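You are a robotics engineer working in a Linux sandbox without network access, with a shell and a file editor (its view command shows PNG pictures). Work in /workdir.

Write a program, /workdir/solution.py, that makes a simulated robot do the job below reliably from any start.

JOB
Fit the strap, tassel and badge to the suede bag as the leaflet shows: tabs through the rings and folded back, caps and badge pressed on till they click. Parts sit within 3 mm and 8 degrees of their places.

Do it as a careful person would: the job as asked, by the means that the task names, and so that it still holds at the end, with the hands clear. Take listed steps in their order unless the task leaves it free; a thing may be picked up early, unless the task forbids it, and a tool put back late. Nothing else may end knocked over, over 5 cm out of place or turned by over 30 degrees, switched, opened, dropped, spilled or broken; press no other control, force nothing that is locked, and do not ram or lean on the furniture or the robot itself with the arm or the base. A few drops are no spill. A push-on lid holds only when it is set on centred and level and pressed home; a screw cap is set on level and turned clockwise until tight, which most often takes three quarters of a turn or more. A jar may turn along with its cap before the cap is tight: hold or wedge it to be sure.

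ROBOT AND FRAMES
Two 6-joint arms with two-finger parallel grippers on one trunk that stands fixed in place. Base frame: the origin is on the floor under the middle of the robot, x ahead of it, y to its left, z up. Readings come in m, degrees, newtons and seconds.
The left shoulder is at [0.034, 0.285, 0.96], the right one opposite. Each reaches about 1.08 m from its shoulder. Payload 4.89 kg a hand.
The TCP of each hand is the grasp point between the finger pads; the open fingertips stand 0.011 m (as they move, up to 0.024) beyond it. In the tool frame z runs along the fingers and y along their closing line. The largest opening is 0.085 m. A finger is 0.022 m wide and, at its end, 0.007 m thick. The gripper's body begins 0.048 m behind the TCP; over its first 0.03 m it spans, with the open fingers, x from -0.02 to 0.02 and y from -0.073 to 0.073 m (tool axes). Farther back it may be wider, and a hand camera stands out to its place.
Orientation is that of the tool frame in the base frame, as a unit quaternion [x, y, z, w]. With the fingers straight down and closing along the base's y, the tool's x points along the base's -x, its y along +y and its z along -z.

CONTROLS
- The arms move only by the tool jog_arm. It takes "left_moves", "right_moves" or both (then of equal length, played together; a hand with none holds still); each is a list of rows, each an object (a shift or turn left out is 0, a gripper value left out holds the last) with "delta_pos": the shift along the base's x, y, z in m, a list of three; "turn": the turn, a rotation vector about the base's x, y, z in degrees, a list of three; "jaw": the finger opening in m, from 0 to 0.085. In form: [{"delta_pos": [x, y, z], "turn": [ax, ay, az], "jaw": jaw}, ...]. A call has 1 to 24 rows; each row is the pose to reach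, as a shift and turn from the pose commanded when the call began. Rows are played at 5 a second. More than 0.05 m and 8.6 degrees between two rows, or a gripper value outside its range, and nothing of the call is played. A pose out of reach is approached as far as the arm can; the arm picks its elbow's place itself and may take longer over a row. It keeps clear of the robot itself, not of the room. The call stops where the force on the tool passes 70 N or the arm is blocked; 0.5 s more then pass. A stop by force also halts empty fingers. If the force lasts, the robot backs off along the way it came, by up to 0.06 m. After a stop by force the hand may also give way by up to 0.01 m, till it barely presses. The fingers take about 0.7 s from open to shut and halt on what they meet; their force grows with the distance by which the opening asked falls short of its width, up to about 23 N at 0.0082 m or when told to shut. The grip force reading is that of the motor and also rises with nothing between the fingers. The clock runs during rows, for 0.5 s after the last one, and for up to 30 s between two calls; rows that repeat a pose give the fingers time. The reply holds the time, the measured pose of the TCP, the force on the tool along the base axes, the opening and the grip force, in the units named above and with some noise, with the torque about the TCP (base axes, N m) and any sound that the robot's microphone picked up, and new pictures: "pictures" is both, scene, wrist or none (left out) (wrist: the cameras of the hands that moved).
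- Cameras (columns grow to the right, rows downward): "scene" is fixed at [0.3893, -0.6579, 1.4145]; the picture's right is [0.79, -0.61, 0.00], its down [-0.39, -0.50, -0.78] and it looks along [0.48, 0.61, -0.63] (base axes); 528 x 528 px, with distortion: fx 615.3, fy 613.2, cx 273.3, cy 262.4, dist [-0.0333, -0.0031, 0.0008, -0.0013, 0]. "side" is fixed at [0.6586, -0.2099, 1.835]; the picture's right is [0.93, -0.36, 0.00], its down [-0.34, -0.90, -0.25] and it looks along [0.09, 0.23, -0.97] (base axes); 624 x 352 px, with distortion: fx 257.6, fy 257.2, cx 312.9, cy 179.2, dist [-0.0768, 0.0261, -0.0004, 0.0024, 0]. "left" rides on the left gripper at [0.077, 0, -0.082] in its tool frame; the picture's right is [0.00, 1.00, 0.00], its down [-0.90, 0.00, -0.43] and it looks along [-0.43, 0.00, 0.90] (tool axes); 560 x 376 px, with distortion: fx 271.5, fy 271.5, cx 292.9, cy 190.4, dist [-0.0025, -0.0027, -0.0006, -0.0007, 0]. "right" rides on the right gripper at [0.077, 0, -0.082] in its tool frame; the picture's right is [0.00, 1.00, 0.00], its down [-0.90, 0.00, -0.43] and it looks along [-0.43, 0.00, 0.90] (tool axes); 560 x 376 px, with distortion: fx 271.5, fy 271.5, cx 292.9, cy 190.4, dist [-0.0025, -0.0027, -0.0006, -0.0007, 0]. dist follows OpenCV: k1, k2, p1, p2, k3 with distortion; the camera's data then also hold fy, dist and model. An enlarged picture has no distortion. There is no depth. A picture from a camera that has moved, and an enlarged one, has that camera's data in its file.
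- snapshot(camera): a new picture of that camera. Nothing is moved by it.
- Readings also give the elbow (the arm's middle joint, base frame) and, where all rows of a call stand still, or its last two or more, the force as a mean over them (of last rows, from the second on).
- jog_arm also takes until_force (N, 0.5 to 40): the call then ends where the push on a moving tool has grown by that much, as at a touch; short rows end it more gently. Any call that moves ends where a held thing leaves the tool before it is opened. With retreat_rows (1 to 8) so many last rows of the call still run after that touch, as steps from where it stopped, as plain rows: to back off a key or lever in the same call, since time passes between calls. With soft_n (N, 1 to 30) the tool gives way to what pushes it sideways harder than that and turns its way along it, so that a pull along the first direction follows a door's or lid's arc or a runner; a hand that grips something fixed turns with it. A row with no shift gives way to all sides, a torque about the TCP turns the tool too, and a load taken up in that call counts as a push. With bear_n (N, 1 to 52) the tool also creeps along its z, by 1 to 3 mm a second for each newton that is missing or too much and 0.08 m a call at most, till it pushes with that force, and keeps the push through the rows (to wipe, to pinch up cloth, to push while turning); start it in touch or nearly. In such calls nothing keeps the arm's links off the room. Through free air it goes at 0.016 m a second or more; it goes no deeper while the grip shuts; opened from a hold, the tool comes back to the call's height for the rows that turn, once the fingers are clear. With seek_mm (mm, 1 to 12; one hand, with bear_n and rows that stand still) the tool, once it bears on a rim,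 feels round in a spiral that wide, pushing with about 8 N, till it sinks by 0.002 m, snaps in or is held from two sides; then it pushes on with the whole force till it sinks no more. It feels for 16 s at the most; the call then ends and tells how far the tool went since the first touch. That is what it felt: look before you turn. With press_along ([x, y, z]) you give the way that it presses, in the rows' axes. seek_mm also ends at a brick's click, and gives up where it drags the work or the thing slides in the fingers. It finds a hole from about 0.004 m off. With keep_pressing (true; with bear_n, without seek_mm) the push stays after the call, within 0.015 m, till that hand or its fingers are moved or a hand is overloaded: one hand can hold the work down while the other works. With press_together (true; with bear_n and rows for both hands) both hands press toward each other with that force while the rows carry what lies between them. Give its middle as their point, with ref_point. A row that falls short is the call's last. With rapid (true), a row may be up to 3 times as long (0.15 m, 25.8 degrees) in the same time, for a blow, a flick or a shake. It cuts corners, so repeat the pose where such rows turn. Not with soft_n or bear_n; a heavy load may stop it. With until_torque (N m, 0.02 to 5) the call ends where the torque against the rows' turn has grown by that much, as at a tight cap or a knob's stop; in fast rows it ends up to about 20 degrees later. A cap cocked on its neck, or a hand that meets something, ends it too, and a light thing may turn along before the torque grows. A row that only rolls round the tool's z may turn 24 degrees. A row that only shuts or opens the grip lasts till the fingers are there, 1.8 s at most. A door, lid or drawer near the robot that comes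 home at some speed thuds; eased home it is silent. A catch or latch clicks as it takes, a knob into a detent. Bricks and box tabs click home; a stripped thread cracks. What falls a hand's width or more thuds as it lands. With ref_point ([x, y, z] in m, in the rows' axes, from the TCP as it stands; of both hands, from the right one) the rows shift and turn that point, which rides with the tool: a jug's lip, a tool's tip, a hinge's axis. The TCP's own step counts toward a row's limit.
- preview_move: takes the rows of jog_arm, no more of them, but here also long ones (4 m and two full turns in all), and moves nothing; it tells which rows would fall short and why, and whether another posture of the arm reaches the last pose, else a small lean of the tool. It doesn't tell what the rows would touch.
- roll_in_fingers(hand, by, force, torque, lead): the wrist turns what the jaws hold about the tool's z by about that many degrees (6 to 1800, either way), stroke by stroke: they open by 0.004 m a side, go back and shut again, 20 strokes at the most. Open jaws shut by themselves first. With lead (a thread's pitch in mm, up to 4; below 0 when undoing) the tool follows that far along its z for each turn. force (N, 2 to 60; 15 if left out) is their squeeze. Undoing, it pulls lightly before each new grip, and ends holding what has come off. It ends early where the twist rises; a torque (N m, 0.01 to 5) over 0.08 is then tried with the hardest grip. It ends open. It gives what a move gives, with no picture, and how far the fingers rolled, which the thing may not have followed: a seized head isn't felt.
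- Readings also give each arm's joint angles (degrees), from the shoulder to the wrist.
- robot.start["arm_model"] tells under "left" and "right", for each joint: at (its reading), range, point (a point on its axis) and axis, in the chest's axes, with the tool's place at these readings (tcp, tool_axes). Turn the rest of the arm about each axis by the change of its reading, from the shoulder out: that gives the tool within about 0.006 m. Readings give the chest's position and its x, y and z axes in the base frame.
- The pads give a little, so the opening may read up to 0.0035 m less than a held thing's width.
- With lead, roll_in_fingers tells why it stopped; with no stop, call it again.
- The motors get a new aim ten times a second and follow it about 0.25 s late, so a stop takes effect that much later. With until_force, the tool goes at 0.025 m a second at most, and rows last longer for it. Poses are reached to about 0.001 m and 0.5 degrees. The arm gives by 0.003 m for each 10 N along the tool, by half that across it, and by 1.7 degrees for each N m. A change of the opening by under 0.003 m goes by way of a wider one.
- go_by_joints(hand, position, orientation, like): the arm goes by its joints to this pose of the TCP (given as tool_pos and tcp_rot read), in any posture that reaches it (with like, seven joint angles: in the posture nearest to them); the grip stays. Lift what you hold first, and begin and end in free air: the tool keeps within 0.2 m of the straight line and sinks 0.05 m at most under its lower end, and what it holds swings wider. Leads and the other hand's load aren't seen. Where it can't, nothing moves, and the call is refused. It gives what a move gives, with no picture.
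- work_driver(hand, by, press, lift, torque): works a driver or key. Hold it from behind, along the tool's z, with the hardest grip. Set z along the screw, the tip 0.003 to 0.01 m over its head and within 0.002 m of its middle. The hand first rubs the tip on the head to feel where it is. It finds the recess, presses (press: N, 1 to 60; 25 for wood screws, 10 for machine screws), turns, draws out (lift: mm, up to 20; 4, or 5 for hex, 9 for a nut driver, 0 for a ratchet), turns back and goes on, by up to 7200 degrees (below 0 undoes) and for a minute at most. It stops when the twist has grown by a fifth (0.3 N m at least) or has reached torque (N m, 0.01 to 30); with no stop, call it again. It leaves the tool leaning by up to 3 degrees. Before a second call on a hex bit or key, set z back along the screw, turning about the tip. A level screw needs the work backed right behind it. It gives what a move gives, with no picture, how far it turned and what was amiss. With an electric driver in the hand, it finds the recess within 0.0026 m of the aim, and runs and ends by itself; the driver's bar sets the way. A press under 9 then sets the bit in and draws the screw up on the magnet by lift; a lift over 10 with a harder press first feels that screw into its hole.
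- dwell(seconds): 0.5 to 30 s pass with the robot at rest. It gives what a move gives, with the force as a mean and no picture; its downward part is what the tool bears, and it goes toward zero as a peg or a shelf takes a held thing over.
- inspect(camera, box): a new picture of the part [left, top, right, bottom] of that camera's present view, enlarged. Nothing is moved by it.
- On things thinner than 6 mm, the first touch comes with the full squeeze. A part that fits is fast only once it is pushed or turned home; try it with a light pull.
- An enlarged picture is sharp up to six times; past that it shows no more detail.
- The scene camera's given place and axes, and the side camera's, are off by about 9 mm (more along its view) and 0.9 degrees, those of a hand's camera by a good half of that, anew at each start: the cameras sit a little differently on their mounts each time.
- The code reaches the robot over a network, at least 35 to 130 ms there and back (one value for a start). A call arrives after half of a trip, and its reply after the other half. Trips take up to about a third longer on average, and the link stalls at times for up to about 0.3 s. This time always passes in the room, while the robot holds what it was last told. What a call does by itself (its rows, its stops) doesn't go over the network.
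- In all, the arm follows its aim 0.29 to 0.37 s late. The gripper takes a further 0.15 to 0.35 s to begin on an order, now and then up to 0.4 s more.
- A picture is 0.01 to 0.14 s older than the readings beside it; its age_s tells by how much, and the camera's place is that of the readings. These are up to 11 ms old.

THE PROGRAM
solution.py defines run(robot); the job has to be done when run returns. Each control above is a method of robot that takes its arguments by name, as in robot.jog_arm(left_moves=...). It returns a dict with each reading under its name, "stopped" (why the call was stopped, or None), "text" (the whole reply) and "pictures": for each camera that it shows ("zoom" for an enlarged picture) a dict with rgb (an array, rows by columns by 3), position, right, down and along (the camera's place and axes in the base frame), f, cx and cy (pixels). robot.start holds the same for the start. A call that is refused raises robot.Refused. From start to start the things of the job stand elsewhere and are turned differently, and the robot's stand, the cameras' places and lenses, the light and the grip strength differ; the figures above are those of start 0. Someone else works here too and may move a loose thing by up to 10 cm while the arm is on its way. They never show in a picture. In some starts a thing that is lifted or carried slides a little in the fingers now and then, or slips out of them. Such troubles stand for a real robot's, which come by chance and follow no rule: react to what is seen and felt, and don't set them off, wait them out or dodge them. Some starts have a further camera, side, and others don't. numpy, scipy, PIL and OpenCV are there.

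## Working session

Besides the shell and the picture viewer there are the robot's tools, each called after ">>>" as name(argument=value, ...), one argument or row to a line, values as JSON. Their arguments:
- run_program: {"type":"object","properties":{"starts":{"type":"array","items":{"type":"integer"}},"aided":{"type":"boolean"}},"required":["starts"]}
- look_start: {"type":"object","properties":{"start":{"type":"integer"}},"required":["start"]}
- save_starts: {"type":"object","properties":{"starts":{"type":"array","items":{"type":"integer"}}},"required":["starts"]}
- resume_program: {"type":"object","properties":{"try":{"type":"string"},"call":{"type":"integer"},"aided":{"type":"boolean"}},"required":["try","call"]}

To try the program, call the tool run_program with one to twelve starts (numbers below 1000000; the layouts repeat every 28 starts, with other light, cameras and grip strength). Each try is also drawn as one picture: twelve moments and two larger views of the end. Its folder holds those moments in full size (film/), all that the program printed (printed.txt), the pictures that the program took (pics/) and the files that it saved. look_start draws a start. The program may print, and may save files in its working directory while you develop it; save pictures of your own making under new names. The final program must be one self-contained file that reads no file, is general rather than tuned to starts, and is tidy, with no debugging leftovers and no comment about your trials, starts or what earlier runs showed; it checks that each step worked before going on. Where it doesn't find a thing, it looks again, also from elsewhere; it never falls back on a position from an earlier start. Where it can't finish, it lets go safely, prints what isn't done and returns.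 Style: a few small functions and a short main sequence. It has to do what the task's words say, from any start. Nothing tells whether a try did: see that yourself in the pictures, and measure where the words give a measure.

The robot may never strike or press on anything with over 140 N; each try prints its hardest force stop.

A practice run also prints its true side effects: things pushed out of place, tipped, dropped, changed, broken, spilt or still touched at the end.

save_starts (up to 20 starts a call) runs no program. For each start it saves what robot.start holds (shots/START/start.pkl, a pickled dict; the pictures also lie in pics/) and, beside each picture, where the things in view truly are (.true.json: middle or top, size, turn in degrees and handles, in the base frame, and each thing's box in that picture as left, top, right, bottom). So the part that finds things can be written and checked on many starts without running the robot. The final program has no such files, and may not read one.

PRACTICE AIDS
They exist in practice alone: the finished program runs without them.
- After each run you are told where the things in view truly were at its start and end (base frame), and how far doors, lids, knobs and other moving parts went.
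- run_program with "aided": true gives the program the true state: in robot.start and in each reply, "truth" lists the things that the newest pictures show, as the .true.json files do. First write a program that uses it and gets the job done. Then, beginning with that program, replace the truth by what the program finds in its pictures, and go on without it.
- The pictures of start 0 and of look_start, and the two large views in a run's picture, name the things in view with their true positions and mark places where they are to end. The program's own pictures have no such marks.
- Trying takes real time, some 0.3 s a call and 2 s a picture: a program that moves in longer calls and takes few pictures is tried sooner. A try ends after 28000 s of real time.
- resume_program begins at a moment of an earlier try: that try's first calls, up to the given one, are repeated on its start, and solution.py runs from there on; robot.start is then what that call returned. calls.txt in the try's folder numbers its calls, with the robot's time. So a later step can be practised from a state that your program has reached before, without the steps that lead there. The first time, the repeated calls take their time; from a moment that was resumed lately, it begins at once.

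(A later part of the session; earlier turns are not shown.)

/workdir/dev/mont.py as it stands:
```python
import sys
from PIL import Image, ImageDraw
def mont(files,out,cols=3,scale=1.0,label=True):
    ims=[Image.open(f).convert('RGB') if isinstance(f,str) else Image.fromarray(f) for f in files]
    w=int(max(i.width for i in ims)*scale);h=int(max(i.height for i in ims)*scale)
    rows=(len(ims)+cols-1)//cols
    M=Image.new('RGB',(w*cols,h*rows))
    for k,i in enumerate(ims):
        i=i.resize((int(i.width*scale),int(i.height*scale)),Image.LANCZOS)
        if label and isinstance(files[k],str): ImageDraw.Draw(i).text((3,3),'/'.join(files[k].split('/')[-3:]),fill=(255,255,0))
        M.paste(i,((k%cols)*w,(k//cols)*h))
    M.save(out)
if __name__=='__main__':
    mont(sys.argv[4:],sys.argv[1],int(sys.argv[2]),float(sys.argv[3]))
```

>>> run_program(
  starts=[1,2,3,4,7,8,9,13],
  aided=true,
)

```text
start 1: the program ran to its end; ended at 202 s after 123 calls; force stops 0; side effects: none; picture: runs/014_start1/film.png
truly, at the start (base frame, m): tan suede bag middle [0.767, 0.021, 0.775], turned -81.0 degrees; red tassel middle [0.626, -0.216, 0.751], turned 21.0 degrees; strap ring middle [0.677, 0.345, 0.745], turned -179.0 degrees; strap ring middle [0.763, 0.272, 0.745], turned -153.0 degrees; rivet cap middle [0.698, -0.246, 0.754], turned -86.0 degrees; rivet cap middle [0.907, -0.324, 0.745], turned 97.0 degrees; rivet cap middle [0.891, -0.215, 0.747], turned 163.0 degrees; rivet cap middle [0.725, -0.418, 0.754], turned -171.0 degrees; rivet cap middle [0.814, -0.251, 0.754], turned -20.0 degrees; brass badge middle [0.78, -0.37, 0.761], turned -90.0 degrees; rivet board middle [0.768, -0.32, 0.749], turned -90.0 degrees; middle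 leather tab middle [0.791, 0.024, 0.821], turned to 0.0 degrees (shut 90.0, open 0.0); left leather tab middle [0.824, 0.12, 0.831], turned to -0.0 degrees (shut 90.0, open 0.0); looped shoulder strap middle [0.761, 0.226, 0.757], its own corners [[0.665, 0.329, 0.745], [0.781, 0.264, 0.746], [0.76, 0.253, 0.746], [0.689, 0.329, 0.745]], 75% lying open; right leather tab middle [0.85, -0.058, 0.831], turned to -0.0 degrees (shut 90.0, open 0.0)
truly, at the end (base frame, m): tan suede bag middle [0.769, -0.007, 0.775], turned 0.0 degrees; red tassel middle [0.626, -0.216, 0.751], turned 21.0 degrees; strap ring middle [0.679, 0.32, 0.753], turned 45.0 degrees; strap ring middle [0.859, 0.088, 0.8], turned -4.0 degrees; rivet cap middle [0.698, -0.246, 0.754], turned -86.0 degrees; rivet cap middle [0.907, -0.324, 0.745], turned 97.0 degrees; rivet cap middle [0.891, -0.215, 0.747], turned 163.0 degrees; rivet cap middle [0.725, -0.418, 0.754], turned -171.0 degrees; rivet cap middle [0.814, -0.251, 0.754], turned -20.0 degrees; brass badge middle [0.78, -0.37, 0.761], turned -90.0 degrees
truly, parts that move: middle leather tab turns from 90 (shut) to 0 (open) degrees: 0 at the start, -1.1 to 1 on the way, -1.1 at the end; left leather tab turns from 90 (shut) to 0 (open) degrees: -0 at the start, -0 to 0.1 on the way, 0.1 at the end; right leather tab turns from 90 (shut) to 0 (open) degrees: -0 at the start, -0 to 46.3 on the way, 43.4 at the end
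[61 t119] hang the strap ring on the left-hand tab: the strap ring is not where it seemed to be
[75 t137] hang the strap ring on the left-hand tab: the fingers cannot get at the strap ring
[90 t159] hang the strap ring on the left-hand tab: the strap ring is no longer where it was
[105 t178] hang the strap ring on the left-hand tab: the fingers cannot get at the strap ring
[120 t196] hang the strap ring on the left-hand tab: the fingers cannot get at the strap ring
[123 t202] Not done: hang the strap ring on the left-hand tab; fold the right-hand tab; fold the left-hand tab; press on the cap 1 of the right-hand tab; press on the cap 2 of the right-hand tab; press on the cap 1 of the left-hand tab; press on the cap 2 of the left-hand tab; hang the tassel; fold the middle tab; press on the cap 1 of the middle tab; press on the badge
[123 t202] real 189 pics 57

start 2: the program ran to its end; ended at 210 s after 126 calls; force stops 0; side effects: none; picture: runs/014_start2/film.png
truly, at the start (base frame, m): tan suede bag middle [0.747, -0.043, 0.775], turned -100.0 degrees; red tassel middle [0.668, -0.437, 0.756], turned 49.0 degrees; strap ring middle [0.698, 0.322, 0.745], turned 19.0 degrees; strap ring middle [0.793, 0.219, 0.745], turned -5.0 degrees; rivet cap middle [0.733, -0.246, 0.745], turned -85.0 degrees; rivet cap middle [0.797, -0.361, 0.754], turned 49.0 degrees; rivet cap middle [0.826, -0.246, 0.745], turned 40.0 degrees; rivet cap middle [0.783, -0.456, 0.754], turned 107.0 degrees; rivet cap middle [0.778, -0.51, 0.754], turned 15.0 degrees; brass badge middle [0.739, -0.459, 0.761], turned -106.0 degrees; rivet board middle [0.742, -0.407, 0.749], turned -106.0 degrees; left leather tab middle [0.832, 0.034, 0.831], turned to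 0.0 degrees (shut 90.0, open 0.0); middle leather tab middle [0.771, -0.047, 0.821], turned to -0.0 degrees (shut 90.0, open 0.0); looped shoulder strap middle [0.74, 0.402, 0.749], its own corners [[0.705, 0.341, 0.745], [0.782, 0.236, 0.746], [0.806, 0.233, 0.746], [0.682, 0.333, 0.745]], 95% lying open; right leather tab middle [0.802, -0.143, 0.831], turned to 0.0 degrees (shut 90.0, open 0.0)
truly, at the end (base frame, m): tan suede bag middle [0.749, -0.037, 0.775], turned 0.0 degrees; red tassel middle [0.668, -0.437, 0.756], turned 49.0 degrees; strap ring middle [0.659, 0.06, 0.801], turned 1.0 degrees; strap ring middle [0.839, 0.059, 0.801], turned -4.0 degrees; rivet cap middle [0.733, -0.246, 0.745], turned -85.0 degrees; rivet cap middle [0.797, -0.361, 0.754], turned 49.0 degrees; rivet cap middle [0.826, -0.246, 0.745], turned 40.0 degrees; rivet cap middle [0.783, -0.456, 0.754], turned 107.0 degrees; rivet cap middle [0.778, -0.51, 0.754], turned 15.0 degrees; brass badge middle [0.739, -0.459, 0.761], turned -106.0 degrees
truly, parts that move: left leather tab turns from 90 (shut) to 0 (open) degrees: 0 at the start, 0 to 90 on the way, 89.2 at the end; middle leather tab turns from 90 (shut) to 0 (open) degrees: -0 at the start, -0.7 to 0.7 on the way, -0.6 at the end; right leather tab turns from 90 (shut) to 0 (open) degrees: 0 at the start, 0 to 90 on the way, 90 at the end
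[75 t132] hang the strap ring on the left-hand tab: the strap ring is not where it seemed to be
[126 t210] Not done: press on the cap 1 of the right-hand tab; press on the cap 2 of the right-hand tab; press on the cap 1 of the left-hand tab; press on the cap 2 of the left-hand tab; hang the tassel; fold the middle tab; press on the cap 1 of the middle tab; press on the badge
[126 t210] real 197 pics 46

start 3: the program ran to its end; ended at 189 s after 105 calls; force stops 0; side effects: none; picture: runs/014_start3/film.png
truly, at the start (base frame, m): tan suede bag middle [0.796, 0.072, 0.775], turned -180.0 degrees; red tassel middle [0.678, -0.215, 0.756], turned -65.0 degrees; strap ring middle [0.618, 0.411, 0.745], turned -66.0 degrees; strap ring middle [0.593, 0.197, 0.745], turned -4.0 degrees; rivet cap middle [0.917, -0.115, 0.745], turned 73.0 degrees; rivet cap middle [0.843, -0.383, 0.745], turned -112.0 degrees; rivet cap middle [0.889, -0.155, 0.747], turned 94.0 degrees; rivet cap middle [0.892, -0.393, 0.745], turned -174.0 degrees; rivet cap middle [0.858, -0.246, 0.754], turned 8.0 degrees; brass badge middle [0.773, -0.265, 0.761], turned -77.0 degrees; rivet board middle [0.75, -0.219, 0.749], turned -77.0 degrees; right leather tab middle [0.707, 0.001, 0.831], turned to 0.0 degrees (shut 90.0, open 0.0); looped shoulder strap middle [0.681, 0.373, 0.751], its own corners [[0.637, 0.406, 0.745], [0.582, 0.214, 0.745], [0.606, 0.212, 0.746], [0.628, 0.428, 0.745]], 81% lying open; left leather tab middle [0.887, 0.001, 0.831], turned to 0.0 degrees (shut 90.0, open 0.0); middle leather tab middle [0.797, 0.047, 0.821], turned to -0.0 degrees (shut 90.0, open 0.0)
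truly, at the end (base frame, m): tan suede bag middle [0.76, 0.069, 0.775], turned -10.0 degrees; red tassel middle [0.678, -0.215, 0.756], turned -65.0 degrees; strap ring middle [0.689, 0.18, 0.801], turned -10.0 degrees; strap ring middle [0.867, 0.148, 0.801], turned -13.0 degrees; rivet cap middle [0.917, -0.115, 0.745], turned 73.0 degrees; rivet cap middle [0.843, -0.383, 0.745], turned -112.0 degrees; rivet cap middle [0.889, -0.155, 0.747], turned 94.0 degrees; rivet cap middle [0.892, -0.393, 0.745], turned -174.0 degrees; rivet cap middle [0.858, -0.246, 0.754], turned 8.0 degrees; brass badge middle [0.773, -0.265, 0.761], turned -77.0 degrees; left leather tab middle [0.679, 0.127, 0.803], turned to 90.0 degrees (shut 90.0, open 0.0)
truly, parts that move: right leather tab turns from 90 (shut) to 0 (open) degrees: 0 at the start, 0 to 90 on the way, 80.8 at the end; left leather tab turns from 90 (shut) to 0 (open) degrees: 0 at the start, 0 to 90 on the way, 90 at the end; middle leather tab turns from 90 (shut) to 0 (open) degrees: -0 at the start, -0.1 to 3.9 on the way, -0.1 at the end
[105 t189] Not done: press on the cap 1 of the right-hand tab; press on the cap 2 of the right-hand tab; press on the cap 1 of the left-hand tab; press on the cap 2 of the left-hand tab; hang the tassel; fold the middle tab; press on the cap 1 of the middle tab; press on the badge
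[105 t189] real 192 pics 34

start 4: the program ran to its end; ended at 233 s after 140 calls; force stops 0; side effects: none; picture: runs/014_start4/film.png
truly, at the start (base frame, m): tan suede bag middle [0.774, 0.112, 0.775], turned 1.0 degrees; red tassel middle [0.747, -0.113, 0.747], turned -133.0 degrees; strap ring middle [0.811, 0.607, 0.745], turned 141.0 degrees; strap ring middle [0.663, 0.403, 0.756], turned 120.0 degrees; rivet cap middle [0.997, -0.236, 0.745], turned -175.0 degrees; rivet cap middle [0.925, -0.173, 0.745], turned 19.0 degrees; rivet cap middle [0.961, -0.252, 0.745], turned 80.0 degrees; rivet cap middle [0.756, -0.386, 0.745], turned -146.0 degrees; rivet cap middle [0.911, -0.059, 0.745], turned 171.0 degrees; brass badge middle [0.805, -0.318, 0.761], turned -91.0 degrees; left leather tab middle [0.683, 0.181, 0.831], turned to 0.0 degrees (shut 90.0, open 0.0); middle leather tab middle [0.773, 0.136, 0.821], turned to -0.0 degrees (shut 90.0, open 0.0); right leather tab middle [0.863, 0.184, 0.831], turned to 0.0 degrees (shut 90.0, open 0.0); looped shoulder strap middle [0.767, 0.452, 0.754], its own corners [[0.792, 0.602, 0.745], [0.67, 0.416, 0.743], [0.668, 0.42, 0.766], [0.811, 0.587, 0.746]], 67% lying open
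truly, at the end (base frame, m): tan suede bag middle [0.752, 0.069, 0.775], turned -10.0 degrees; red tassel middle [0.747, -0.113, 0.747], turned -133.0 degrees; strap ring middle [0.856, 0.151, 0.801], turned -11.0 degrees; strap ring middle [0.68, 0.18, 0.8], turned -8.0 degrees; rivet cap middle [0.997, -0.236, 0.745], turned -175.0 degrees; rivet cap middle [0.925, -0.173, 0.745], turned 19.0 degrees; rivet cap middle [0.961, -0.252, 0.745], turned 80.0 degrees; rivet cap middle [0.756, -0.386, 0.745], turned -146.0 degrees; rivet cap middle [0.911, -0.059, 0.745], turned 171.0 degrees; brass badge middle [0.805, -0.318, 0.761], turned -91.0 degrees; left leather tab middle [0.671, 0.134, 0.823], turned to 44.5 degrees (shut 90.0, open 0.0); looped shoulder strap middle [0.787, 0.294, 0.77], its own corners [[0.871, 0.164, 0.8], [0.67, 0.198, 0.797], [0.694, 0.194, 0.797], [0.847, 0.169, 0.8]], 92% lying open
truly, parts that move: left leather tab turns from 90 (shut) to 0 (open) degrees: 0 at the start, 0 to 90 on the way, 44.5 at the end; middle leather tab turns from 90 (shut) to 0 (open) degrees: -0 at the start, -0.4 to 0.2 on the way, 0 at the end; right leather tab turns from 90 (shut) to 0 (open) degrees: 0 at the start, 0 to 89.9 on the way, 89.9 at the end
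[140 t233] Not done: press on the cap 1 of the right-hand tab; press on the cap 2 of the right-hand tab; press on the cap 1 of the left-hand tab; press on the cap 2 of the left-hand tab; hang the tassel; fold the middle tab; press on the cap 1 of the middle tab; press on the badge
[140 t233] real 234 pics 45

start 7: the program ran to its end; ended at 228 s after 139 calls; force stops 0; side effects: none; picture: runs/014_start7/film.png
truly, at the start (base frame, m): tan suede bag middle [0.9, -0.088, 0.775], turned 94.0 degrees; red tassel middle [0.671, -0.134, 0.747], turned -161.0 degrees; strap ring middle [0.686, 0.378, 0.745], turned 9.0 degrees; strap ring middle [0.764, 0.318, 0.745], turned 122.0 degrees; rivet cap middle [0.744, -0.247, 0.745], turned -30.0 degrees; rivet cap middle [0.97, -0.278, 0.745], turned 150.0 degrees; rivet cap middle [0.745, -0.145, 0.745], turned 176.0 degrees; rivet cap middle [0.998, -0.4, 0.745], turned 59.0 degrees; rivet cap middle [0.851, -0.369, 0.754], turned 97.0 degrees; brass badge middle [0.798, -0.465, 0.761], turned -99.0 degrees; looped shoulder strap middle [0.643, 0.303, 0.766], its own corners [[0.695, 0.395, 0.745], [0.757, 0.3, 0.745], [0.744, 0.32, 0.745], [0.672, 0.392, 0.745]], 100% lying open; right leather tab middle [0.823, -0.003, 0.831], turned to 0.0 degrees (shut 90.0, open 0.0); left leather tab middle [0.837, -0.183, 0.831], turned to 0.0 degrees (shut 90.0, open 0.0); rivet board middle [0.795, -0.414, 0.749], turned -99.0 degrees; middle leather tab middle [0.876, -0.089, 0.821], turned to -0.0 degrees (shut 90.0, open 0.0)
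truly, at the end (base frame, m): tan suede bag middle [0.762, 0.064, 0.775], turned -9.0 degrees; red tassel middle [0.671, -0.134, 0.747], turned -161.0 degrees; strap ring middle [0.718, 0.406, 0.757], turned 53.0 degrees; strap ring middle [0.864, 0.143, 0.8], turned 1.0 degrees; rivet cap middle [0.744, -0.247, 0.745], turned -30.0 degrees; rivet cap middle [0.97, -0.278, 0.745], turned 150.0 degrees; rivet cap middle [0.745, -0.145, 0.745], turned 176.0 degrees; rivet cap middle [0.998, -0.4, 0.745], turned 59.0 degrees; rivet cap middle [0.851, -0.369, 0.754], turned 97.0 degrees; brass badge middle [0.798, -0.465, 0.761], turned -99.0 degrees; left leather tab middle [0.684, 0.148, 0.831], turned to -0.0 degrees (shut 90.0, open 0.0); looped shoulder strap middle [0.754, 0.331, 0.76], its own corners [[0.711, 0.422, 0.766], [0.852, 0.159, 0.798], [0.876, 0.159, 0.797], [0.706, 0.415, 0.744]], 93% lying open
truly, parts that move: right leather tab turns from 90 (shut) to 0 (open) degrees: 0 at the start, 0 to 49.1 on the way, 49.1 at the end; left leather tab turns from 90 (shut) to 0 (open) degrees: 0 at the start, 0 to 0.1 on the way, -0 at the end; middle leather tab turns from 90 (shut) to 0 (open) degrees: -0 at the start, -2 to 2.5 on the way, -0.5 at the end
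[70 t137] hang the strap ring on the left-hand tab: the strap ring is not where it seemed to be
[83 t153] hang the strap ring on the left-hand tab: the strap ring is not where it seemed to be
[99 t171] hang the strap ring on the left-hand tab: the strap ring is not where it seemed to be
[119 t201] hang the strap ring on the left-hand tab: the fingers did not close on the strap ring as meant
[136 t221] hang the strap ring on the left-hand tab: the fingers cannot get at the strap ring
[139 t228] Not done: hang the strap ring on the left-hand tab; fold the right-hand tab; fold the left-hand tab; press on the cap 1 of the right-hand tab; press on the cap 2 of the right-hand tab; press on the cap 1 of the left-hand tab; press on the cap 2 of the left-hand tab; hang the tassel; fold the middle tab; press on the cap 1 of the middle tab; press on the badge
[139 t228] real 210 pics 66

start 8: the program ran to its end; ended at 279 s after 154 calls; force stops 0; side effects: none; picture: runs/014_start8/film.png
truly, at the start (base frame, m): tan suede bag middle [0.851, 0.073, 0.775], turned 178.0 degrees; red tassel middle [0.652, -0.214, 0.756], turned 108.0 degrees; strap ring middle [0.75, 0.505, 0.745], turned 159.0 degrees; strap ring middle [0.661, 0.3, 0.745], turned -166.0 degrees; rivet cap middle [0.894, -0.103, 0.745], turned -77.0 degrees; rivet cap middle [0.923, -0.151, 0.745], turned -171.0 degrees; rivet cap middle [0.852, -0.171, 0.754], turned 109.0 degrees; rivet cap middle [0.881, -0.357, 0.745], turned -46.0 degrees; rivet cap middle [0.695, -0.285, 0.754], turned -67.0 degrees; brass badge middle [0.756, -0.234, 0.761], turned -82.0 degrees; looped shoulder strap middle [0.691, 0.293, 0.76], its own corners [[0.733, 0.494, 0.745], [0.677, 0.288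, 0.746], [0.653, 0.282, 0.746], [0.755, 0.485, 0.745]], 79% lying open; rivet board middle [0.737, -0.186, 0.749], turned -82.0 degrees; right leather tab middle [0.758, 0.006, 0.831], turned to -0.0 degrees (shut 90.0, open 0.0); middle leather tab middle [0.85, 0.049, 0.821], turned to 0.0 degrees (shut 90.0, open 0.0)
truly, at the end (base frame, m): tan suede bag middle [0.717, 0.056, 0.775], turned 1.0 degrees; red tassel middle [0.652, -0.214, 0.756], turned 108.0 degrees; strap ring middle [0.807, 0.154, 0.801], turned -9.0 degrees; strap ring middle [0.624, 0.148, 0.8], turned 9.0 degrees; rivet cap middle [0.894, -0.103, 0.745], turned -77.0 degrees; rivet cap middle [0.923, -0.151, 0.745], turned -171.0 degrees; rivet cap middle [0.852, -0.171, 0.754], turned 109.0 degrees; rivet cap middle [0.881, -0.357, 0.745], turned -46.0 degrees; rivet cap middle [0.695, -0.285, 0.754], turned -67.0 degrees; brass badge middle [0.756, -0.234, 0.761], turned -82.0 degrees; looped shoulder strap middle [0.71, 0.274, 0.768], its own corners [[0.821, 0.168, 0.8], [0.61, 0.161, 0.798], [0.633, 0.165, 0.797], [0.798, 0.172, 0.8]], 99% lying open; left leather tab middle [0.626, 0.103, 0.821], turned to 49.7 degrees (shut 90.0, open 0.0)
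truly, parts that move: right leather tab turns from 90 (shut) to 0 (open) degrees: -0 at the start, -0 to 90 on the way, 90 at the end; middle leather tab turns from 90 (shut) to 0 (open) degrees: 0 at the start, -14.8 to 0 on the way, -12.8 at the end; left leather tab turns from 90 (shut) to 0 (open) degrees: -0 at the start, -0 to 49.9 on the way, 49.7 at the end
[40 t82] hang the strap ring on the right-hand tab: something keeps the fingers from the strap ring
[95 t183] fold the right-hand tab: the strap ring does not stay in its place
[111 t209] fold the right-hand tab: something keeps the fingers from the strap ring
[127 t234] fold the right-hand tab: something keeps the fingers from the strap ring
[135 t246] fold the right-hand tab: the strap ring does not stay in its place
[151 t273] fold the right-hand tab: something keeps the fingers from the strap ring
[154 t279] Not done: fold the right-hand tab; fold the left-hand tab; press on the cap 1 of the right-hand tab; press on the cap 2 of the right-hand tab; press on the cap 1 of the left-hand tab; press on the cap 2 of the left-hand tab; hang the tassel; fold the middle tab; press on the cap 1 of the middle tab; press on the badge
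[154 t279] real 265 pics 54

start 9: the program ran to its end; ended at 333 s after 188 calls; force stops 0; side effects: none; picture: runs/014_start9/film.png
truly, at the start (base frame, m): tan suede bag middle [0.858, -0.072, 0.775], turned -151.0 degrees; red tassel middle [0.723, -0.536, 0.756], turned -112.0 degrees; strap ring middle [0.649, 0.312, 0.746], turned -73.0 degrees; strap ring middle [0.676, 0.252, 0.745], turned 84.0 degrees; rivet cap middle [0.683, -0.422, 0.754], turned -62.0 degrees; rivet cap middle [0.852, -0.368, 0.754], turned -175.0 degrees; rivet cap middle [0.967, -0.335, 0.745], turned 140.0 degrees; rivet cap middle [0.694, -0.303, 0.745], turned 96.0 degrees; rivet cap middle [0.822, -0.299, 0.745], turned -156.0 degrees; brass badge middle [0.825, -0.489, 0.761], turned -81.0 degrees; right leather tab middle [0.813, -0.177, 0.831], turned to 0.0 degrees (shut 90.0, open 0.0); rivet board middle [0.805, -0.441, 0.749], turned -81.0 degrees; looped shoulder strap middle [0.594, 0.273, 0.657], its own corners [[0.637, 0.296, 0.746], [0.659, 0.241, 0.745], [0.661, 0.265, 0.746], [0.63, 0.318, 0.746]], 55% lying open; middle leather tab middle [0.87, -0.093, 0.821], turned to -0.0 degrees (shut 90.0, open 0.0)
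truly, at the end (base frame, m): tan suede bag middle [0.787, -0.006, 0.775], turned 5.0 degrees; red tassel middle [0.723, -0.536, 0.756], turned -112.0 degrees; strap ring middle [0.697, 0.582, 0.746], turned -2.0 degrees; strap ring middle [0.865, 0.101, 0.8], turned 5.0 degrees; rivet cap middle [0.683, -0.422, 0.754], turned -62.0 degrees; rivet cap middle [0.852, -0.368, 0.754], turned -175.0 degrees; rivet cap middle [0.967, -0.335, 0.745], turned 140.0 degrees; rivet cap middle [0.694, -0.303, 0.745], turned 96.0 degrees; rivet cap middle [0.822, -0.299, 0.745], turned -156.0 degrees; brass badge middle [0.825, -0.489, 0.761], turned -81.0 degrees
truly, parts that move: right leather tab turns from 90 (shut) to 0 (open) degrees: 0 at the start, 0 to 49.5 on the way, 49.5 at the end; middle leather tab turns from 90 (shut) to 0 (open) degrees: -0 at the start, -0.1 to 4.6 on the way, -0.1 at the end; left leather tab turns from 90 (shut) to 0 (open) degrees: 0 at the start, 0 to 0.1 on the way, 0.1 at the end
[130 t258] hang the strap ring on the left-hand tab: the strap ring will not lie face up
[144 t276] hang the strap ring on the left-hand tab: the strap ring is not where it seemed to be
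[157 t292] hang the strap ring on the left-hand tab: the strap ring is not where it seemed to be
[170 t307] hang the strap ring on the left-hand tab: the strap ring is not where it seemed to be
[185 t326] hang the strap ring on the left-hand tab: the strap ring is not where it seemed to be
[188 t333] Not done: hang the strap ring on the left-hand tab; fold the right-hand tab; fold the left-hand tab; press on the cap 1 of the right-hand tab; press on the cap 2 of the right-hand tab; press on the cap 1 of the left-hand tab; press on the cap 2 of the left-hand tab; hang the tassel; fold the middle tab; press on the cap 1 of the middle tab; press on the badge
[188 t333] real 325 pics 75

start 13: the program ran to its end; ended at 218 s after 125 calls; force stops 0; side effects: none; picture: runs/014_start13/film.png
truly, at the start (base frame, m): tan suede bag middle [0.779, -0.132, 0.775], turned -5.0 degrees; red tassel middle [0.613, -0.495, 0.747], turned -143.0 degrees; strap ring middle [0.744, 0.265, 0.745], turned -111.0 degrees; strap ring middle [0.63, 0.175, 0.756], turned 17.0 degrees; rivet cap middle [0.915, -0.53, 0.745], turned -114.0 degrees; rivet cap middle [0.77, -0.665, 0.745], turned -9.0 degrees; rivet cap middle [0.843, -0.385, 0.745], turned 152.0 degrees; rivet cap middle [0.631, -0.57, 0.745], turned -67.0 degrees; rivet cap middle [0.749, -0.453, 0.754], turned -9.0 degrees; brass badge middle [0.78, -0.57, 0.761], turned -90.0 degrees; left leather tab middle [0.695, -0.054, 0.831], turned to 0.0 degrees (shut 90.0, open 0.0); middle leather tab middle [0.781, -0.107, 0.821], turned to -0.0 degrees (shut 90.0, open 0.0); rivet board middle [0.768, -0.52, 0.749], turned -90.0 degrees; looped shoulder strap middle [0.78, 0.147, 0.749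], its own corners [[0.755, 0.248, 0.745], [0.625, 0.158, 0.766], [0.631, 0.16, 0.743], [0.764, 0.27, 0.745]], 91% lying open; right leather tab middle [0.875, -0.069, 0.831], turned to 0.0 degrees (shut 90.0, open 0.0)
truly, at the end (base frame, m): tan suede bag middle [0.743, -0.098, 0.775], turned 0.0 degrees; red tassel middle [0.613, -0.495, 0.747], turned -143.0 degrees; strap ring middle [0.832, -0.001, 0.801], turned 0.0 degrees; strap ring middle [0.652, 0.0, 0.8], turned 1.0 degrees; rivet cap middle [0.915, -0.53, 0.745], turned -114.0 degrees; rivet cap middle [0.77, -0.665, 0.745], turned -9.0 degrees; rivet cap middle [0.843, -0.385, 0.745], turned 152.0 degrees; rivet cap middle [0.631, -0.57, 0.745], turned -67.0 degrees; rivet cap middle [0.749, -0.453, 0.754], turned -9.0 degrees; brass badge middle [0.78, -0.57, 0.761], turned -90.0 degrees
truly, parts that move: left leather tab turns from 90 (shut) to 0 (open) degrees: 0 at the start, 0 to 90 on the way, 74.4 at the end; middle leather tab turns from 90 (shut) to 0 (open) degrees: -0 at the start, -0.1 to 0.5 on the way, -0.1 at the end; right leather tab turns from 90 (shut) to 0 (open) degrees: 0 at the start, 0 to 90 on the way, 89.9 at the end
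[125 t218] Not done: press on the cap 1 of the right-hand tab; press on the cap 2 of the right-hand tab; press on the cap 1 of the left-hand tab; press on the cap 2 of the left-hand tab; hang the tassel; fold the middle tab; press on the cap 1 of the middle tab; press on the badge
[125 t218] real 231 pics 41
```

```bash
cd /workdir && cat > dev/tr.sh <<'EOF'
#!/bin/sh
# tr.sh run from-pattern [lines]
sed -n "/$2/,\$p" /workdir/runs/$1/trace.txt | grep -v "ways_to_hold\|track_bag\|examine\| way_to_seat Load\|search\|(59[0-9]\.\|(60[0-9]\.. -*3[56].* 11[67]" | sed 's/  */ /g; s/stopped in row/stop/; s/ (.*hand):/:/' | awk '/look . pic/{printf "p%s ",$NF;next}{print}' | cut -c1-${4:-210} | head -${3:-60}
EOF
chmod +x dev/tr.sh; sed -i 's/; s\/ (.\*hand):\/:\///' dev/tr.sh; dev/tr.sh 014_start4 "= fold the left" 60; python dev/mont.py v/a.png 4 0.6 runs/014_start{1,2,3,4,7,8,9,13}/film/11_*.png
```

```text
103 t180 ===== fold the left-hand tab
103 t180 > fold strap ring on the left-hand tab
103 t180 > adjust left strap ring on the left-hand tab
p37 105 t183 measure_fold 47.000 TRUE left leat 47.0; middle le 0.0; right lea 89.5
105 t183 seat_error (-1.4 0.6 -1.4)y2.8t6 TRUE tassel (25.6 -175.7 -49.0)y-124t0; ring (89.5 102.7 5.0)y-2t4; ring (-90.8 101.9 4.0)y2t10; cap (178.4 -95.4 -51.0)y-180t0; left leat 47.0; middle le 0.0; right le
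105 t183 adjust TRUE tassel (25.6 -175.7 -49.0)y-124t0; ring (89.5 102.7 5.0)y-2t4; ring (-90.8 101.9 4.0)y2t10; cap (178.4 -95.4 -51.0)y-180t0; left leat 47.0; middle le 0.0; right lea 89.5
107 t189 . l (669.7 122.6 828.6) F [-0.2, 0.2, 1.7] w 0.004 heard: click stop 15 (left hand): F
108 t190 . l (668.9 122.9 862.2) F [0.1, 0.1, 0.0] w 0.0094
108 t190 > adjust left strap ring on the left-hand tab
p38 110 t192 measure_fold 89.000 TRUE left leat 90.0; middle le 0.0; right lea 89.6
110 t192 seat_error (-2.0 0.2 0.4)y4.2t1 TRUE tassel (25.2 -175.9 -49.0)y-124t0; ring (89.6 102.3 5.0)y-2t4; ring (-91.7 101.8 5.0)y3t3; cap (178.1 -95.9 -51.0)y-180t0; left leat 90.0; middle le 0.0; right lea 
110 t192 > take left (676.7 179.7 801.4)y-5.2t1 Load[(-0.0 15.5 19.6) z[-0. -0.02 -1. ] x[ 0. -1. 0.] w0.024]
111 t193 TRUE d(-1.2 -13.4 -50.4)y-6.0t3
p39 113 t196 . l (678.5 194.2 820.6) F [0.1, -0.1, -0.8] w 0.0403
113 t196 TRUE d(-1.5 -14.2 -19.6)y-6.0t3
114 t197 . l (678.5 194.3 820.7) F [-0.2, -0.7, 0.7] w 0.0238
114 t197 TRUE d(-1.5 -14.3 -19.7)y-5.0t3
115 t198 . l (681.0 194.3 820.3) F [1.7, -0.6, 2.1] w 0.0238
115 t198 TRUE d(-2.0 -14.3 -19.3)y-9.0t4
116 t199 . l (680.8 195.3 819.3) F [-0.3, -0.3, -0.5] w 0.0401
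116 t199 TRUE d(-2.8 -14.3 -18.3)y-10.0t4
117 t200 TRUE d(-2.8 -13.8 -45.4)y-10.0t4
p40 119 t202 measure_fold 89.000 TRUE left leat 89.5; middle le 0.0; right lea 89.7
119 t202 seat_error (-0.1 6.8 -11.1)y-0.0t6 TRUE tassel (24.9 -176.0 -49.0)y-124t0; ring (89.3 102.3 5.0)y-2t4; ring (-91.2 102.8 5.0)y-1t4; cap (177.9 -95.9 -51.0)y-180t0; left leat 89.5; middle le 0.0; right 
119 t202 > take left (679.9 185.9 789.9)y-9.4t6 Load[(0.0 32.2 18.1) z[-0. -0.42 -0.91] x[-0. -0.9 0.4] w0.024]
120 t204 TRUE d(-5.5 -36.7 -34.5)y-10.0t4
p41 122 t207 . l (682.7 216.6 806.8) F [-0.4, -0.2, -0.2] w 0.04
122 t207 TRUE d(-4.7 -35.6 -5.8)y-10.0t4
123 t208 . l (682.7 216.7 807.0) F [0.0, 0.4, -0.3] w 0.0241
123 t208 TRUE d(-4.7 -35.7 -6.0)y-9.0t4
124 t211 . l (683.4 207.3 820.5) F [0.9, -0.1, -0.6] w 0.024
124 t211 TRUE d(-5.4 -35.3 -8.5)y-9.0t2
125 t212 . l (683.5 207.4 820.4) F [0.7, -0.5, 0.3] w 0.04
125 t212 TRUE d(-5.5 -35.4 -18.4)y-10.0t20
126 t213 TRUE d(-7.2 -44.4 -42.7)y-10.0t20
p42 128 t216 measure_fold 47.000 TRUE left leat 47.3; middle le 0.0; right lea 89.8
128 t216 seat_error (0.2 -8.3 1.3)y0.6t15 TRUE tassel (25.6 -175.9 -49.0)y-123t0; ring (89.4 102.5 5.0)y-1t4; ring (-89.6 93.8 6.0)y-0t20; cap (178.4 -95.5 -51.0)y-179t0; left leat 47.3; middle le 0.0; right le
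128 t216 > take left (677.7 171.2 802.3)y-9.0t15 Load[(0.0 9.1 21.8) z[ 0. 0.26 -0.97] x[-0. -1. -0.3] w0.024]
129 t218 TRUE d(-2.2 -12.4 -48.1)y-10.0t20
p43 131 t220 . l (679.5 186.8 821.0) F [0.0, -0.4, 0.0] w 0.04
131 t220 TRUE d(-1.5 -14.8 -19.0)y-10.0t20
132 t221 . l (679.5 186.9 821.1) F [0.9, 0.3, 0.5] w 0.0241
132 t221 TRUE d(-2.5 -14.9 -19.1)y-9.0t20
133 t223 . l (681.1 190.0 823.9) F [0.5, 0.3, 0.0] w 0.0241
133 t223 TRUE d(-2.1 -9.0 -22.9)y-9.0t4
134 t224 . l (681.0 190.0 823.8) F [-0.5, -0.1, 0.0] w 0.0399
134 t224 TRUE d(-1.0 -10.0 -23.8)y-8.0t10
135 t225 TRUE d(0.8 -4.2 -48.8)y-8.0t10
p44 137 t227 measure_fold 44.000 TRUE left leat 44.5; middle le 0.0; right lea 89.9
137 t227 seat_error (0.2 -0.1 1.3)y1.6t13 TRUE tassel (25.8 -175.8 -49.0)y-123t0; ring (89.7 102.5 5.0)y-1t4; ring (-88.7 102.1 4.0)y2t10; cap (178.6 -95.5 -51.0)y-179t0; left leat 44.5; middle le 0.0; right le
137 t227 adjust TRUE tassel (25.8 -175.8 -49.0)y-123t0; ring (89.7 102.5 5.0)y-1t4; ring (-88.7 102.1 4.0)y2t10; cap (178.6 -95.5 -51.0)y-179t0; left leat 44.5; middle le 0.0; right lea 89.9
137 t227 fold TRUE tassel (25.8 -175.8 -49.0)y-123t0; ring (89.7 102.5 5.0)y-1t4; ring (-88.7 102.1 4.0)y2t10; cap (178.6 -95.5 -51.0)y-179t0; left leat 44.5; middle le 0.0; right lea 89.9
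137 t227 ===== press on the cap 1 of the right-hand tab
137 t227 ===== take the hands clear
137 t227 > let_go 
138 t228 . l (681.8 198.6 876.8) F [-0.8, 0.1, 0.1] w 0.0662
140 t233 !! Not done: press on the cap 1 of the right-hand tab; press on the cap 2 of the right-hand tab; press on the cap 1 of the left-hand tab; press on the cap 2 of the left-hand tab; hang the tassel; fold 
140 t233 !! real 234 pics 45
```

View /workdir/v/a.png

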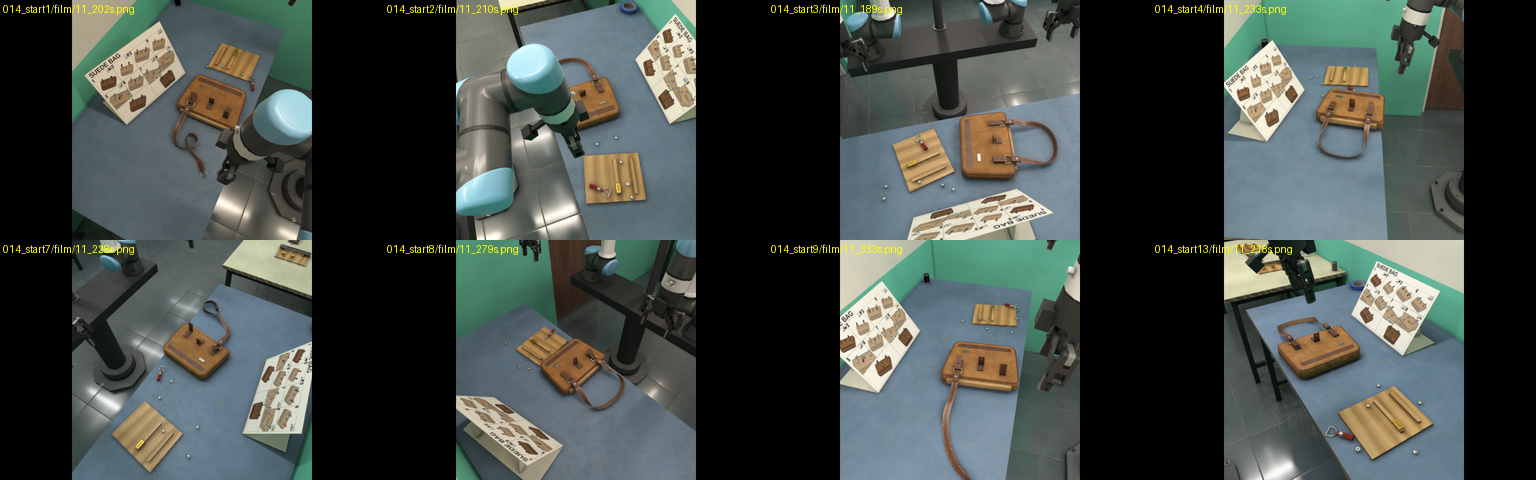

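```bash
cd /workdir && dev/tr.sh 014_start9 "= hang the strap" 100 150 | grep -v "^[0-9]* t[0-9]* \. l.*w 0.0[0-9]*$"; echo; dev/tr.sh 014_start7 "= hang the strap ring on the left" 50 130 | grep "fit_ly\|take\|way_to"
```

```text
30 t66 ===== hang the strap ring on the right-hand tab
30 t66 > thread strap ring on the right-hand tab
p13 p14 33 t68 fit_lying 0.559 (651.2 310.9 740.3)y-252.7t171 TRUE d(-2.2 1.1 5.7)y-73.0t180
p15 34 t68 fit_lying 0.475 (675.2 251.4 745.0)y84.2t0 TRUE d(0.8 0.6 0.0)y84.0t0
p16 36 t74 fit_lying 0.551 (675.5 251.5 744.9)y83.5t0 TRUE d(0.5 0.5 0.1)y84.0t0
36 t74 > take left (675.5 251.5 744.9)y83.5t0 Load[(-0.0 15.0 19.6) z[-0. -0. -1.] x[ 0. 1. -0.] w0.024]
p17 39 t79 . l (660.8 253.9 762.4) F [0.1, 0.5, 1.8] w 0.0406
p18 43 t86 check_grip TRUE d(0.7 1.9 -0.0)y0.0t0
43 t86 measure_fold -1.000 TRUE right lea 0.0; middle le -0.1; left leat 0.1
p19 50 t104 measure_fold 48.000 TRUE right lea 48.8; middle le -0.1; left leat 0.1
50 t104 seat_error (-0.0 0.6 -0.7)y-4.5t9 TRUE ring (89.9 102.4 4.0)y-5t9; right lea 48.8; middle le -0.1; left leat 0.1
50 t104 thread TRUE ring (89.9 102.4 4.0)y-5t9; right lea 48.8; middle le -0.1; left leat 0.1
50 t104 ===== hang the strap ring on the left-hand tab
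50 t104 > thread strap ring on the left-hand tab
p20 p21 53 t110 fit_lying 0.496 (647.2 343.4 745.0)y-188.7t180 TRUE d(-0.2 -0.4 1.0)y-8.0t180
p22 55 t115 fit_lying 0.455 (646.7 341.7 745.0)y-188.9t180 TRUE d(0.3 1.3 1.0)y-8.0t180
p23 57 t118 fit_lying 0.442 (646.6 343.3 745.1)y-188.5t180 TRUE d(0.4 -0.3 0.9)y-8.0t180
57 t118 way_to_seat 
57 t118 way_to_right Load[(-0.0 2.0 -16.7) z[-0. 0.87 0.5 ] x[-0. 0.5 -0.9] w0.024] (672.0 402.0 777.9)y-188.5t70 
57 t118 > take left (646.6 343.3 745.1)y-188.5t180 Load[(-0.0 2.0 -16.7) z[-0. 0.87 0.5 ] x[-0. 0.5 -0.9] w0.024]
p24 60 t125 . l (644.2 341.6 761.5) F [0.7, -0.7, 0.3] w 0.0402
61 t127 > put_down left (672.0 402.0 777.9)y-188.5t70
62 t132 TRUE d(-1.8 -14.0 6.3)y172.0t70
63 t133 TRUE d(-2.0 -13.9 6.5)y172.0t70
64 t135 TRUE d(-2.0 -14.1 6.2)y172.0t70
65 t136 . l (674.0 416.1 770.8) F [-0.6, -0.8, -0.1] w 0.0396 heard: thud
65 t136 TRUE d(1.0 -4.1 -24.8)y-14.0t180
66 t138 TRUE d(-1.5 -21.1 -43.1)y-14.0t180
p25 p26 69 t141 fit_lying 0.575 (674.1 409.5 744.7)y-195.9t170 TRUE d(0.9 2.5 1.3)y-14.0t180
p27 71 t144 fit_lying 0.555 (674.2 409.5 744.9)y-195.8t171 TRUE d(0.8 2.5 1.1)y-14.0t180
p28 73 t147 fit_lying 0.437 (675.3 411.7 745.2)y-194.4t180 TRUE d(-0.3 0.3 0.8)y-14.0t180
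73 t147 way_to_seat 
73 t147 way_to_right Load[(-0.0 2.0 -16.7) z[-0. 0.87 0.5 ] x[-0. 0.5 -0.9] w0.024] (690.0 470.0 777.9)y-194.4t70 
73 t147 > take left (675.3 411.7 745.2)y-194.4t180 Load[(-0.0 2.0 -16.7) z[-0. 0.87 0.5 ] x[-0. 0.5 -0.9] w0.024]
p29 76 t156 . l (676.3 409.8 763.9) F [-0.1, 0.7, -0.2] w 0.04
77 t157 > put_down left (690.0 470.0 777.9)y-194.4t70
78 t163 TRUE d(-4.4 -15.7 7.1)y166.0t70
79 t164 TRUE d(-4.4 -15.9 7.2)y166.0t70
80 t165 TRUE d(-4.2 -16.0 7.9)y166.0t70
81 t167 TRUE d(-4.2 -9.9 -23.1)y-18.0t180
82 t168 TRUE d(-7.9 -26.9 -41.7)y-18.0t180
p30 p31 85 t171 fit_lying 0.600 (689.0 475.1 746.4)y-199.4t173 TRUE d(1.0 1.9 -0.4)y-18.0t180
p32 87 t174 fit_lying 0.554 (689.0 474.9 746.3)y-199.2t174 TRUE d(1.0 2.1 -0.3)y-18.0t180
p33 89 t178 fit_lying 0.489 (690.0 477.7 747.1)y-198.8t177 TRUE d(0.0 -0.7 -1.1)y-18.0t180
89 t178 way_to_seat 
89 t178 way_to_right Load[(0.0 -2.3 -15.7) z[0. 0.89 0.46] x[ 0. 0.5 -0.9] w0.024] (710.0 534.0 773.7)y-198.8t70 
89 t178 > take left (690.0 477.7 747.1)y-198.8t177 Load[(0.0 -2.3 -15.7) z[0. 0.89 0.46] x[ 0. 0.5 -0.9] w0.024]
p34 92 t186 . l (690.0 478.3 762.8) F [-0.2, 0.5, -0.2] w 0.0402
93 t188 > put_down left (710.0 534.0 773.7)y-198.8t70
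94 t193 TRUE d(-4.8 -15.8 3.5)y160.0t73
95 t194 TRUE d(-4.9 -16.2 3.6)y160.0t73
96 t196 . l (714.5 547.0 770.5) F [0.0, 0.1, 1.0] w 0.0241 stop 4 (left hand): F
96 t196 TRUE d(-5.5 -16.0 3.5)y160.0t73
97 t197 TRUE d(-5.5 -20.0 -24.5)y-14.0t180
98 t199 TRUE d(-9.3 -36.5 -43.6)y-14.0t180
p35 p36 101 t202 fit_lying 0.451 (708.9 526.4 745.0)y-192.6t180 TRUE d(0.1 0.6 1.0)y-14.0t180
p37 103 t205 fit_lying 0.443 (708.9 526.6 745.0)y-192.8t180 TRUE d(0.1 0.4 1.0)y-14.0t180
p38 105 t208 fit_lying 0.430 (708.6 526.5 744.9)y-193.3t180 TRUE d(0.4 0.5 1.1)y-14.0t180
105 t208 way_to_seat 
105 t208 way_to_right Load[(0.0 24.3 -21.8) z[-0. -0.47 0.88] x[-0. -0.9 -0.5] w0.024] (722.0 546.0 774.0)y-193.3t90 
105 t208 > take left (708.6 526.5 744.9)y-193.3t180 Load[(0.0 24.3 -21.8) z[-0. -0.47 0.88] x[-0. -0.9 -0.5] w0.024]
p39 108 t215 . l (702.9 501.9 766.1) F [0.3, -0.6, 0.1] w 0.0404
109 t216 > put_down left (722.0 546.0 774.0)y-193.3t90
110 t222 TRUE d(3.5 20.5 -25.9)y162.0t91
111 t223 TRUE d(5.3 20.0 -25.4)y166.0t89
112 t224 TRUE d(4.2 20.1 -25.6)y166.0t90
113 t226 TRUE d(-1.8 4.1 -24.5)y-128.0t66
114 t227 TRUE d(-0.3 3.2 -27.0)y-126.0t70
115 t231 . l (722.4 546.8 874.1) F [-0.4, -0.2, -0.5] w 0.0853 heard: thud
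p40 p41 117 t231 fit_lying 0.499 (831.6 584.7 745.0)y-199.0t180 TRUE d(-1.6 -0.7 1.0)y-18.0t180
p42 119 t234 fit_lying 0.560 (830.2 584.0 747.4)y-198.2t177 TRUE d(-0.2 0.0 -1.4)y-18.0t180
p43 121 t238 fit_lying 0.436 (830.2 584.4 745.2)y-198.0t180 TRUE d(-0.2 -0.4 0.8)y-18.0t180
121 t238 way_to_seat 
121 t238 way_to_right Load[(0.0 21.2 -21.8) z[-0. -0.36 0.93] x[0. 0.9 0.4] w0.024] (848.0 546.0 773.5)y-18.0t100 
121 t238 > take left (830.2 584.4 745.2)y-198.0t180 Load[(0.0 21.2 -21.8) z[-0. -0.36 0.93] x[0. 0.9 0.4] w0.024]
p44 124 t245 . l (826.0 565.7 767.7) F [-0.1, -0.1, -0.1] w 0.0404
125 t246 > put_down left (848.0 546.0 773.5)y-18.0t100
126 t252 TRUE d(6.6 16.2 -22.1)y168.0t101
127 t253 TRUE d(5.1 18.0 -21.9)y164.0t99
128 t255 TRUE d(6.0 16.9 -22.3)y163.0t100
129 t257 . l (843.2 529.6 800.4) F [0.3, -0.8, 0.2] w 0.0403 heard: thud

p26 p27 66 t128 fit_lying 0.391 (723.6 407.8 747.6)y33.1t152 TRUE d(-5.6 -1.8 9.4)y53.0t71
p28 68 t133 fit_lying 0.419 (716.5 406.1 758.4)y37.8t72 TRUE d(1.5 -0.1 -1.4)y53.0t71
p29 70 t137 fit_lying 0.218 (717.7 408.7 757.2)y39.8t92 TRUE d(0.3 -2.7 -0.2)y53.0t71
p32 p33 79 t147 fit_lying 0.286 (692.3 359.2 756.0)y-86.0t90 TRUE d(25.7 46.8 1.0)y53.0t71
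p34 80 t147 fit_lying 0.168 (669.7 -120.3 745.0)y-159.1t0 TRUE d(194.3 263.3 55.0)y1.0t12
p35 81 t147 fit_lying 0.240 (680.9 126.7 801.0)y-189.6t180 TRUE d(183.1 16.3 -1.0)y1.0t12
p36 83 t153 fit_lying 0.240 (688.2 357.9 756.0)y-84.8t90 TRUE d(29.8 48.1 1.0)y53.0t71
p39 p40 92 t161 fit_lying 0.161 (667.0 -121.6 745.0)y-166.1t0 TRUE d(197.0 264.6 55.0)y1.0t12
p41 93 t161 fit_lying 0.291 (692.0 358.9 756.0)y-85.7t90 TRUE d(26.0 47.1 1.0)y53.0t71
p42 94 t161 fit_lying 0.279 (680.9 129.0 801.4)y-190.6t175 TRUE d(183.1 14.0 -1.4)y1.0t12
p43 95 t161 fit_lying 0.210 (894.1 158.0 756.9)y21.9t92 TRUE d(-30.1 -15.0 43.1)y1.0t12
p44 97 t168 fit_lying 0.268 (683.2 356.8 756.0)y-82.9t90 TRUE d(34.8 49.2 1.0)y53.0t71
p45 99 t171 fit_lying 0.160 (695.4 359.0 756.0)y-89.0t90 TRUE d(22.6 47.0 1.0)y53.0t71
p48 p49 108 t181 fit_lying 0.188 (677.8 -138.1 756.0)y-162.3t90 TRUE d(186.2 281.1 44.0)y1.0t12
p50 109 t181 fit_lying 0.282 (697.1 360.2 756.0)y-88.4t90 TRUE d(20.9 45.8 1.0)y53.0t71
p51 110 t181 fit_lying 0.213 (895.3 164.7 755.9)y16.3t84 TRUE d(-31.3 -21.7 44.1)y1.0t12
p52 111 t181 fit_lying 0.396 (640.1 12.3 810.2)y-90.1t84 TRUE d(223.9 130.7 -10.2)y1.0t12
p53 113 t188 fit_lying 0.439 (638.9 3.4 804.3)y-99.8t172 TRUE d(225.1 139.6 -4.3)y1.0t12
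p54 115 t192 fit_lying 0.251 (640.3 2.5 800.9)y-99.1t180 TRUE d(223.7 140.5 -0.9)y1.0t12
115 t192 way_to_seat 
115 t192 way_to_right Load[(0.0 8.8 -21.8) z[-0. 0.36 0.93] x[ 0. -0.9 0.4] w0.024] (646.0 -64.0 774.4)y-219.1t100 
115 t192 > take left (640.3 2.5 800.9)y-99.1t180 Load[(0.0 8.8 -21.8) z[-0. 0.36 0.93] x[ 0. -0.9 0.4] w0.024]
p58 p59 128 t212 fit_lying 0.194 (894.2 241.1 756.0)y62.2t90 TRUE d(-30.2 -98.1 44.0)y1.0t12
p60 129 t212 fit_lying 0.184 (938.0 200.6 745.0)y51.5t180 TRUE d(-74.0 -57.6 55.0)y1.0t12
p61 130 t212 fit_lying 0.308 (675.3 104.0 801.0)y-9.3t180 TRUE d(188.7 39.0 -1.0)y1.0t12
p62 131 t212 fit_lying 0.370 (640.0 2.7 801.0)y-99.2t180 TRUE d(224.0 140.3 -1.0)y1.0t12
```

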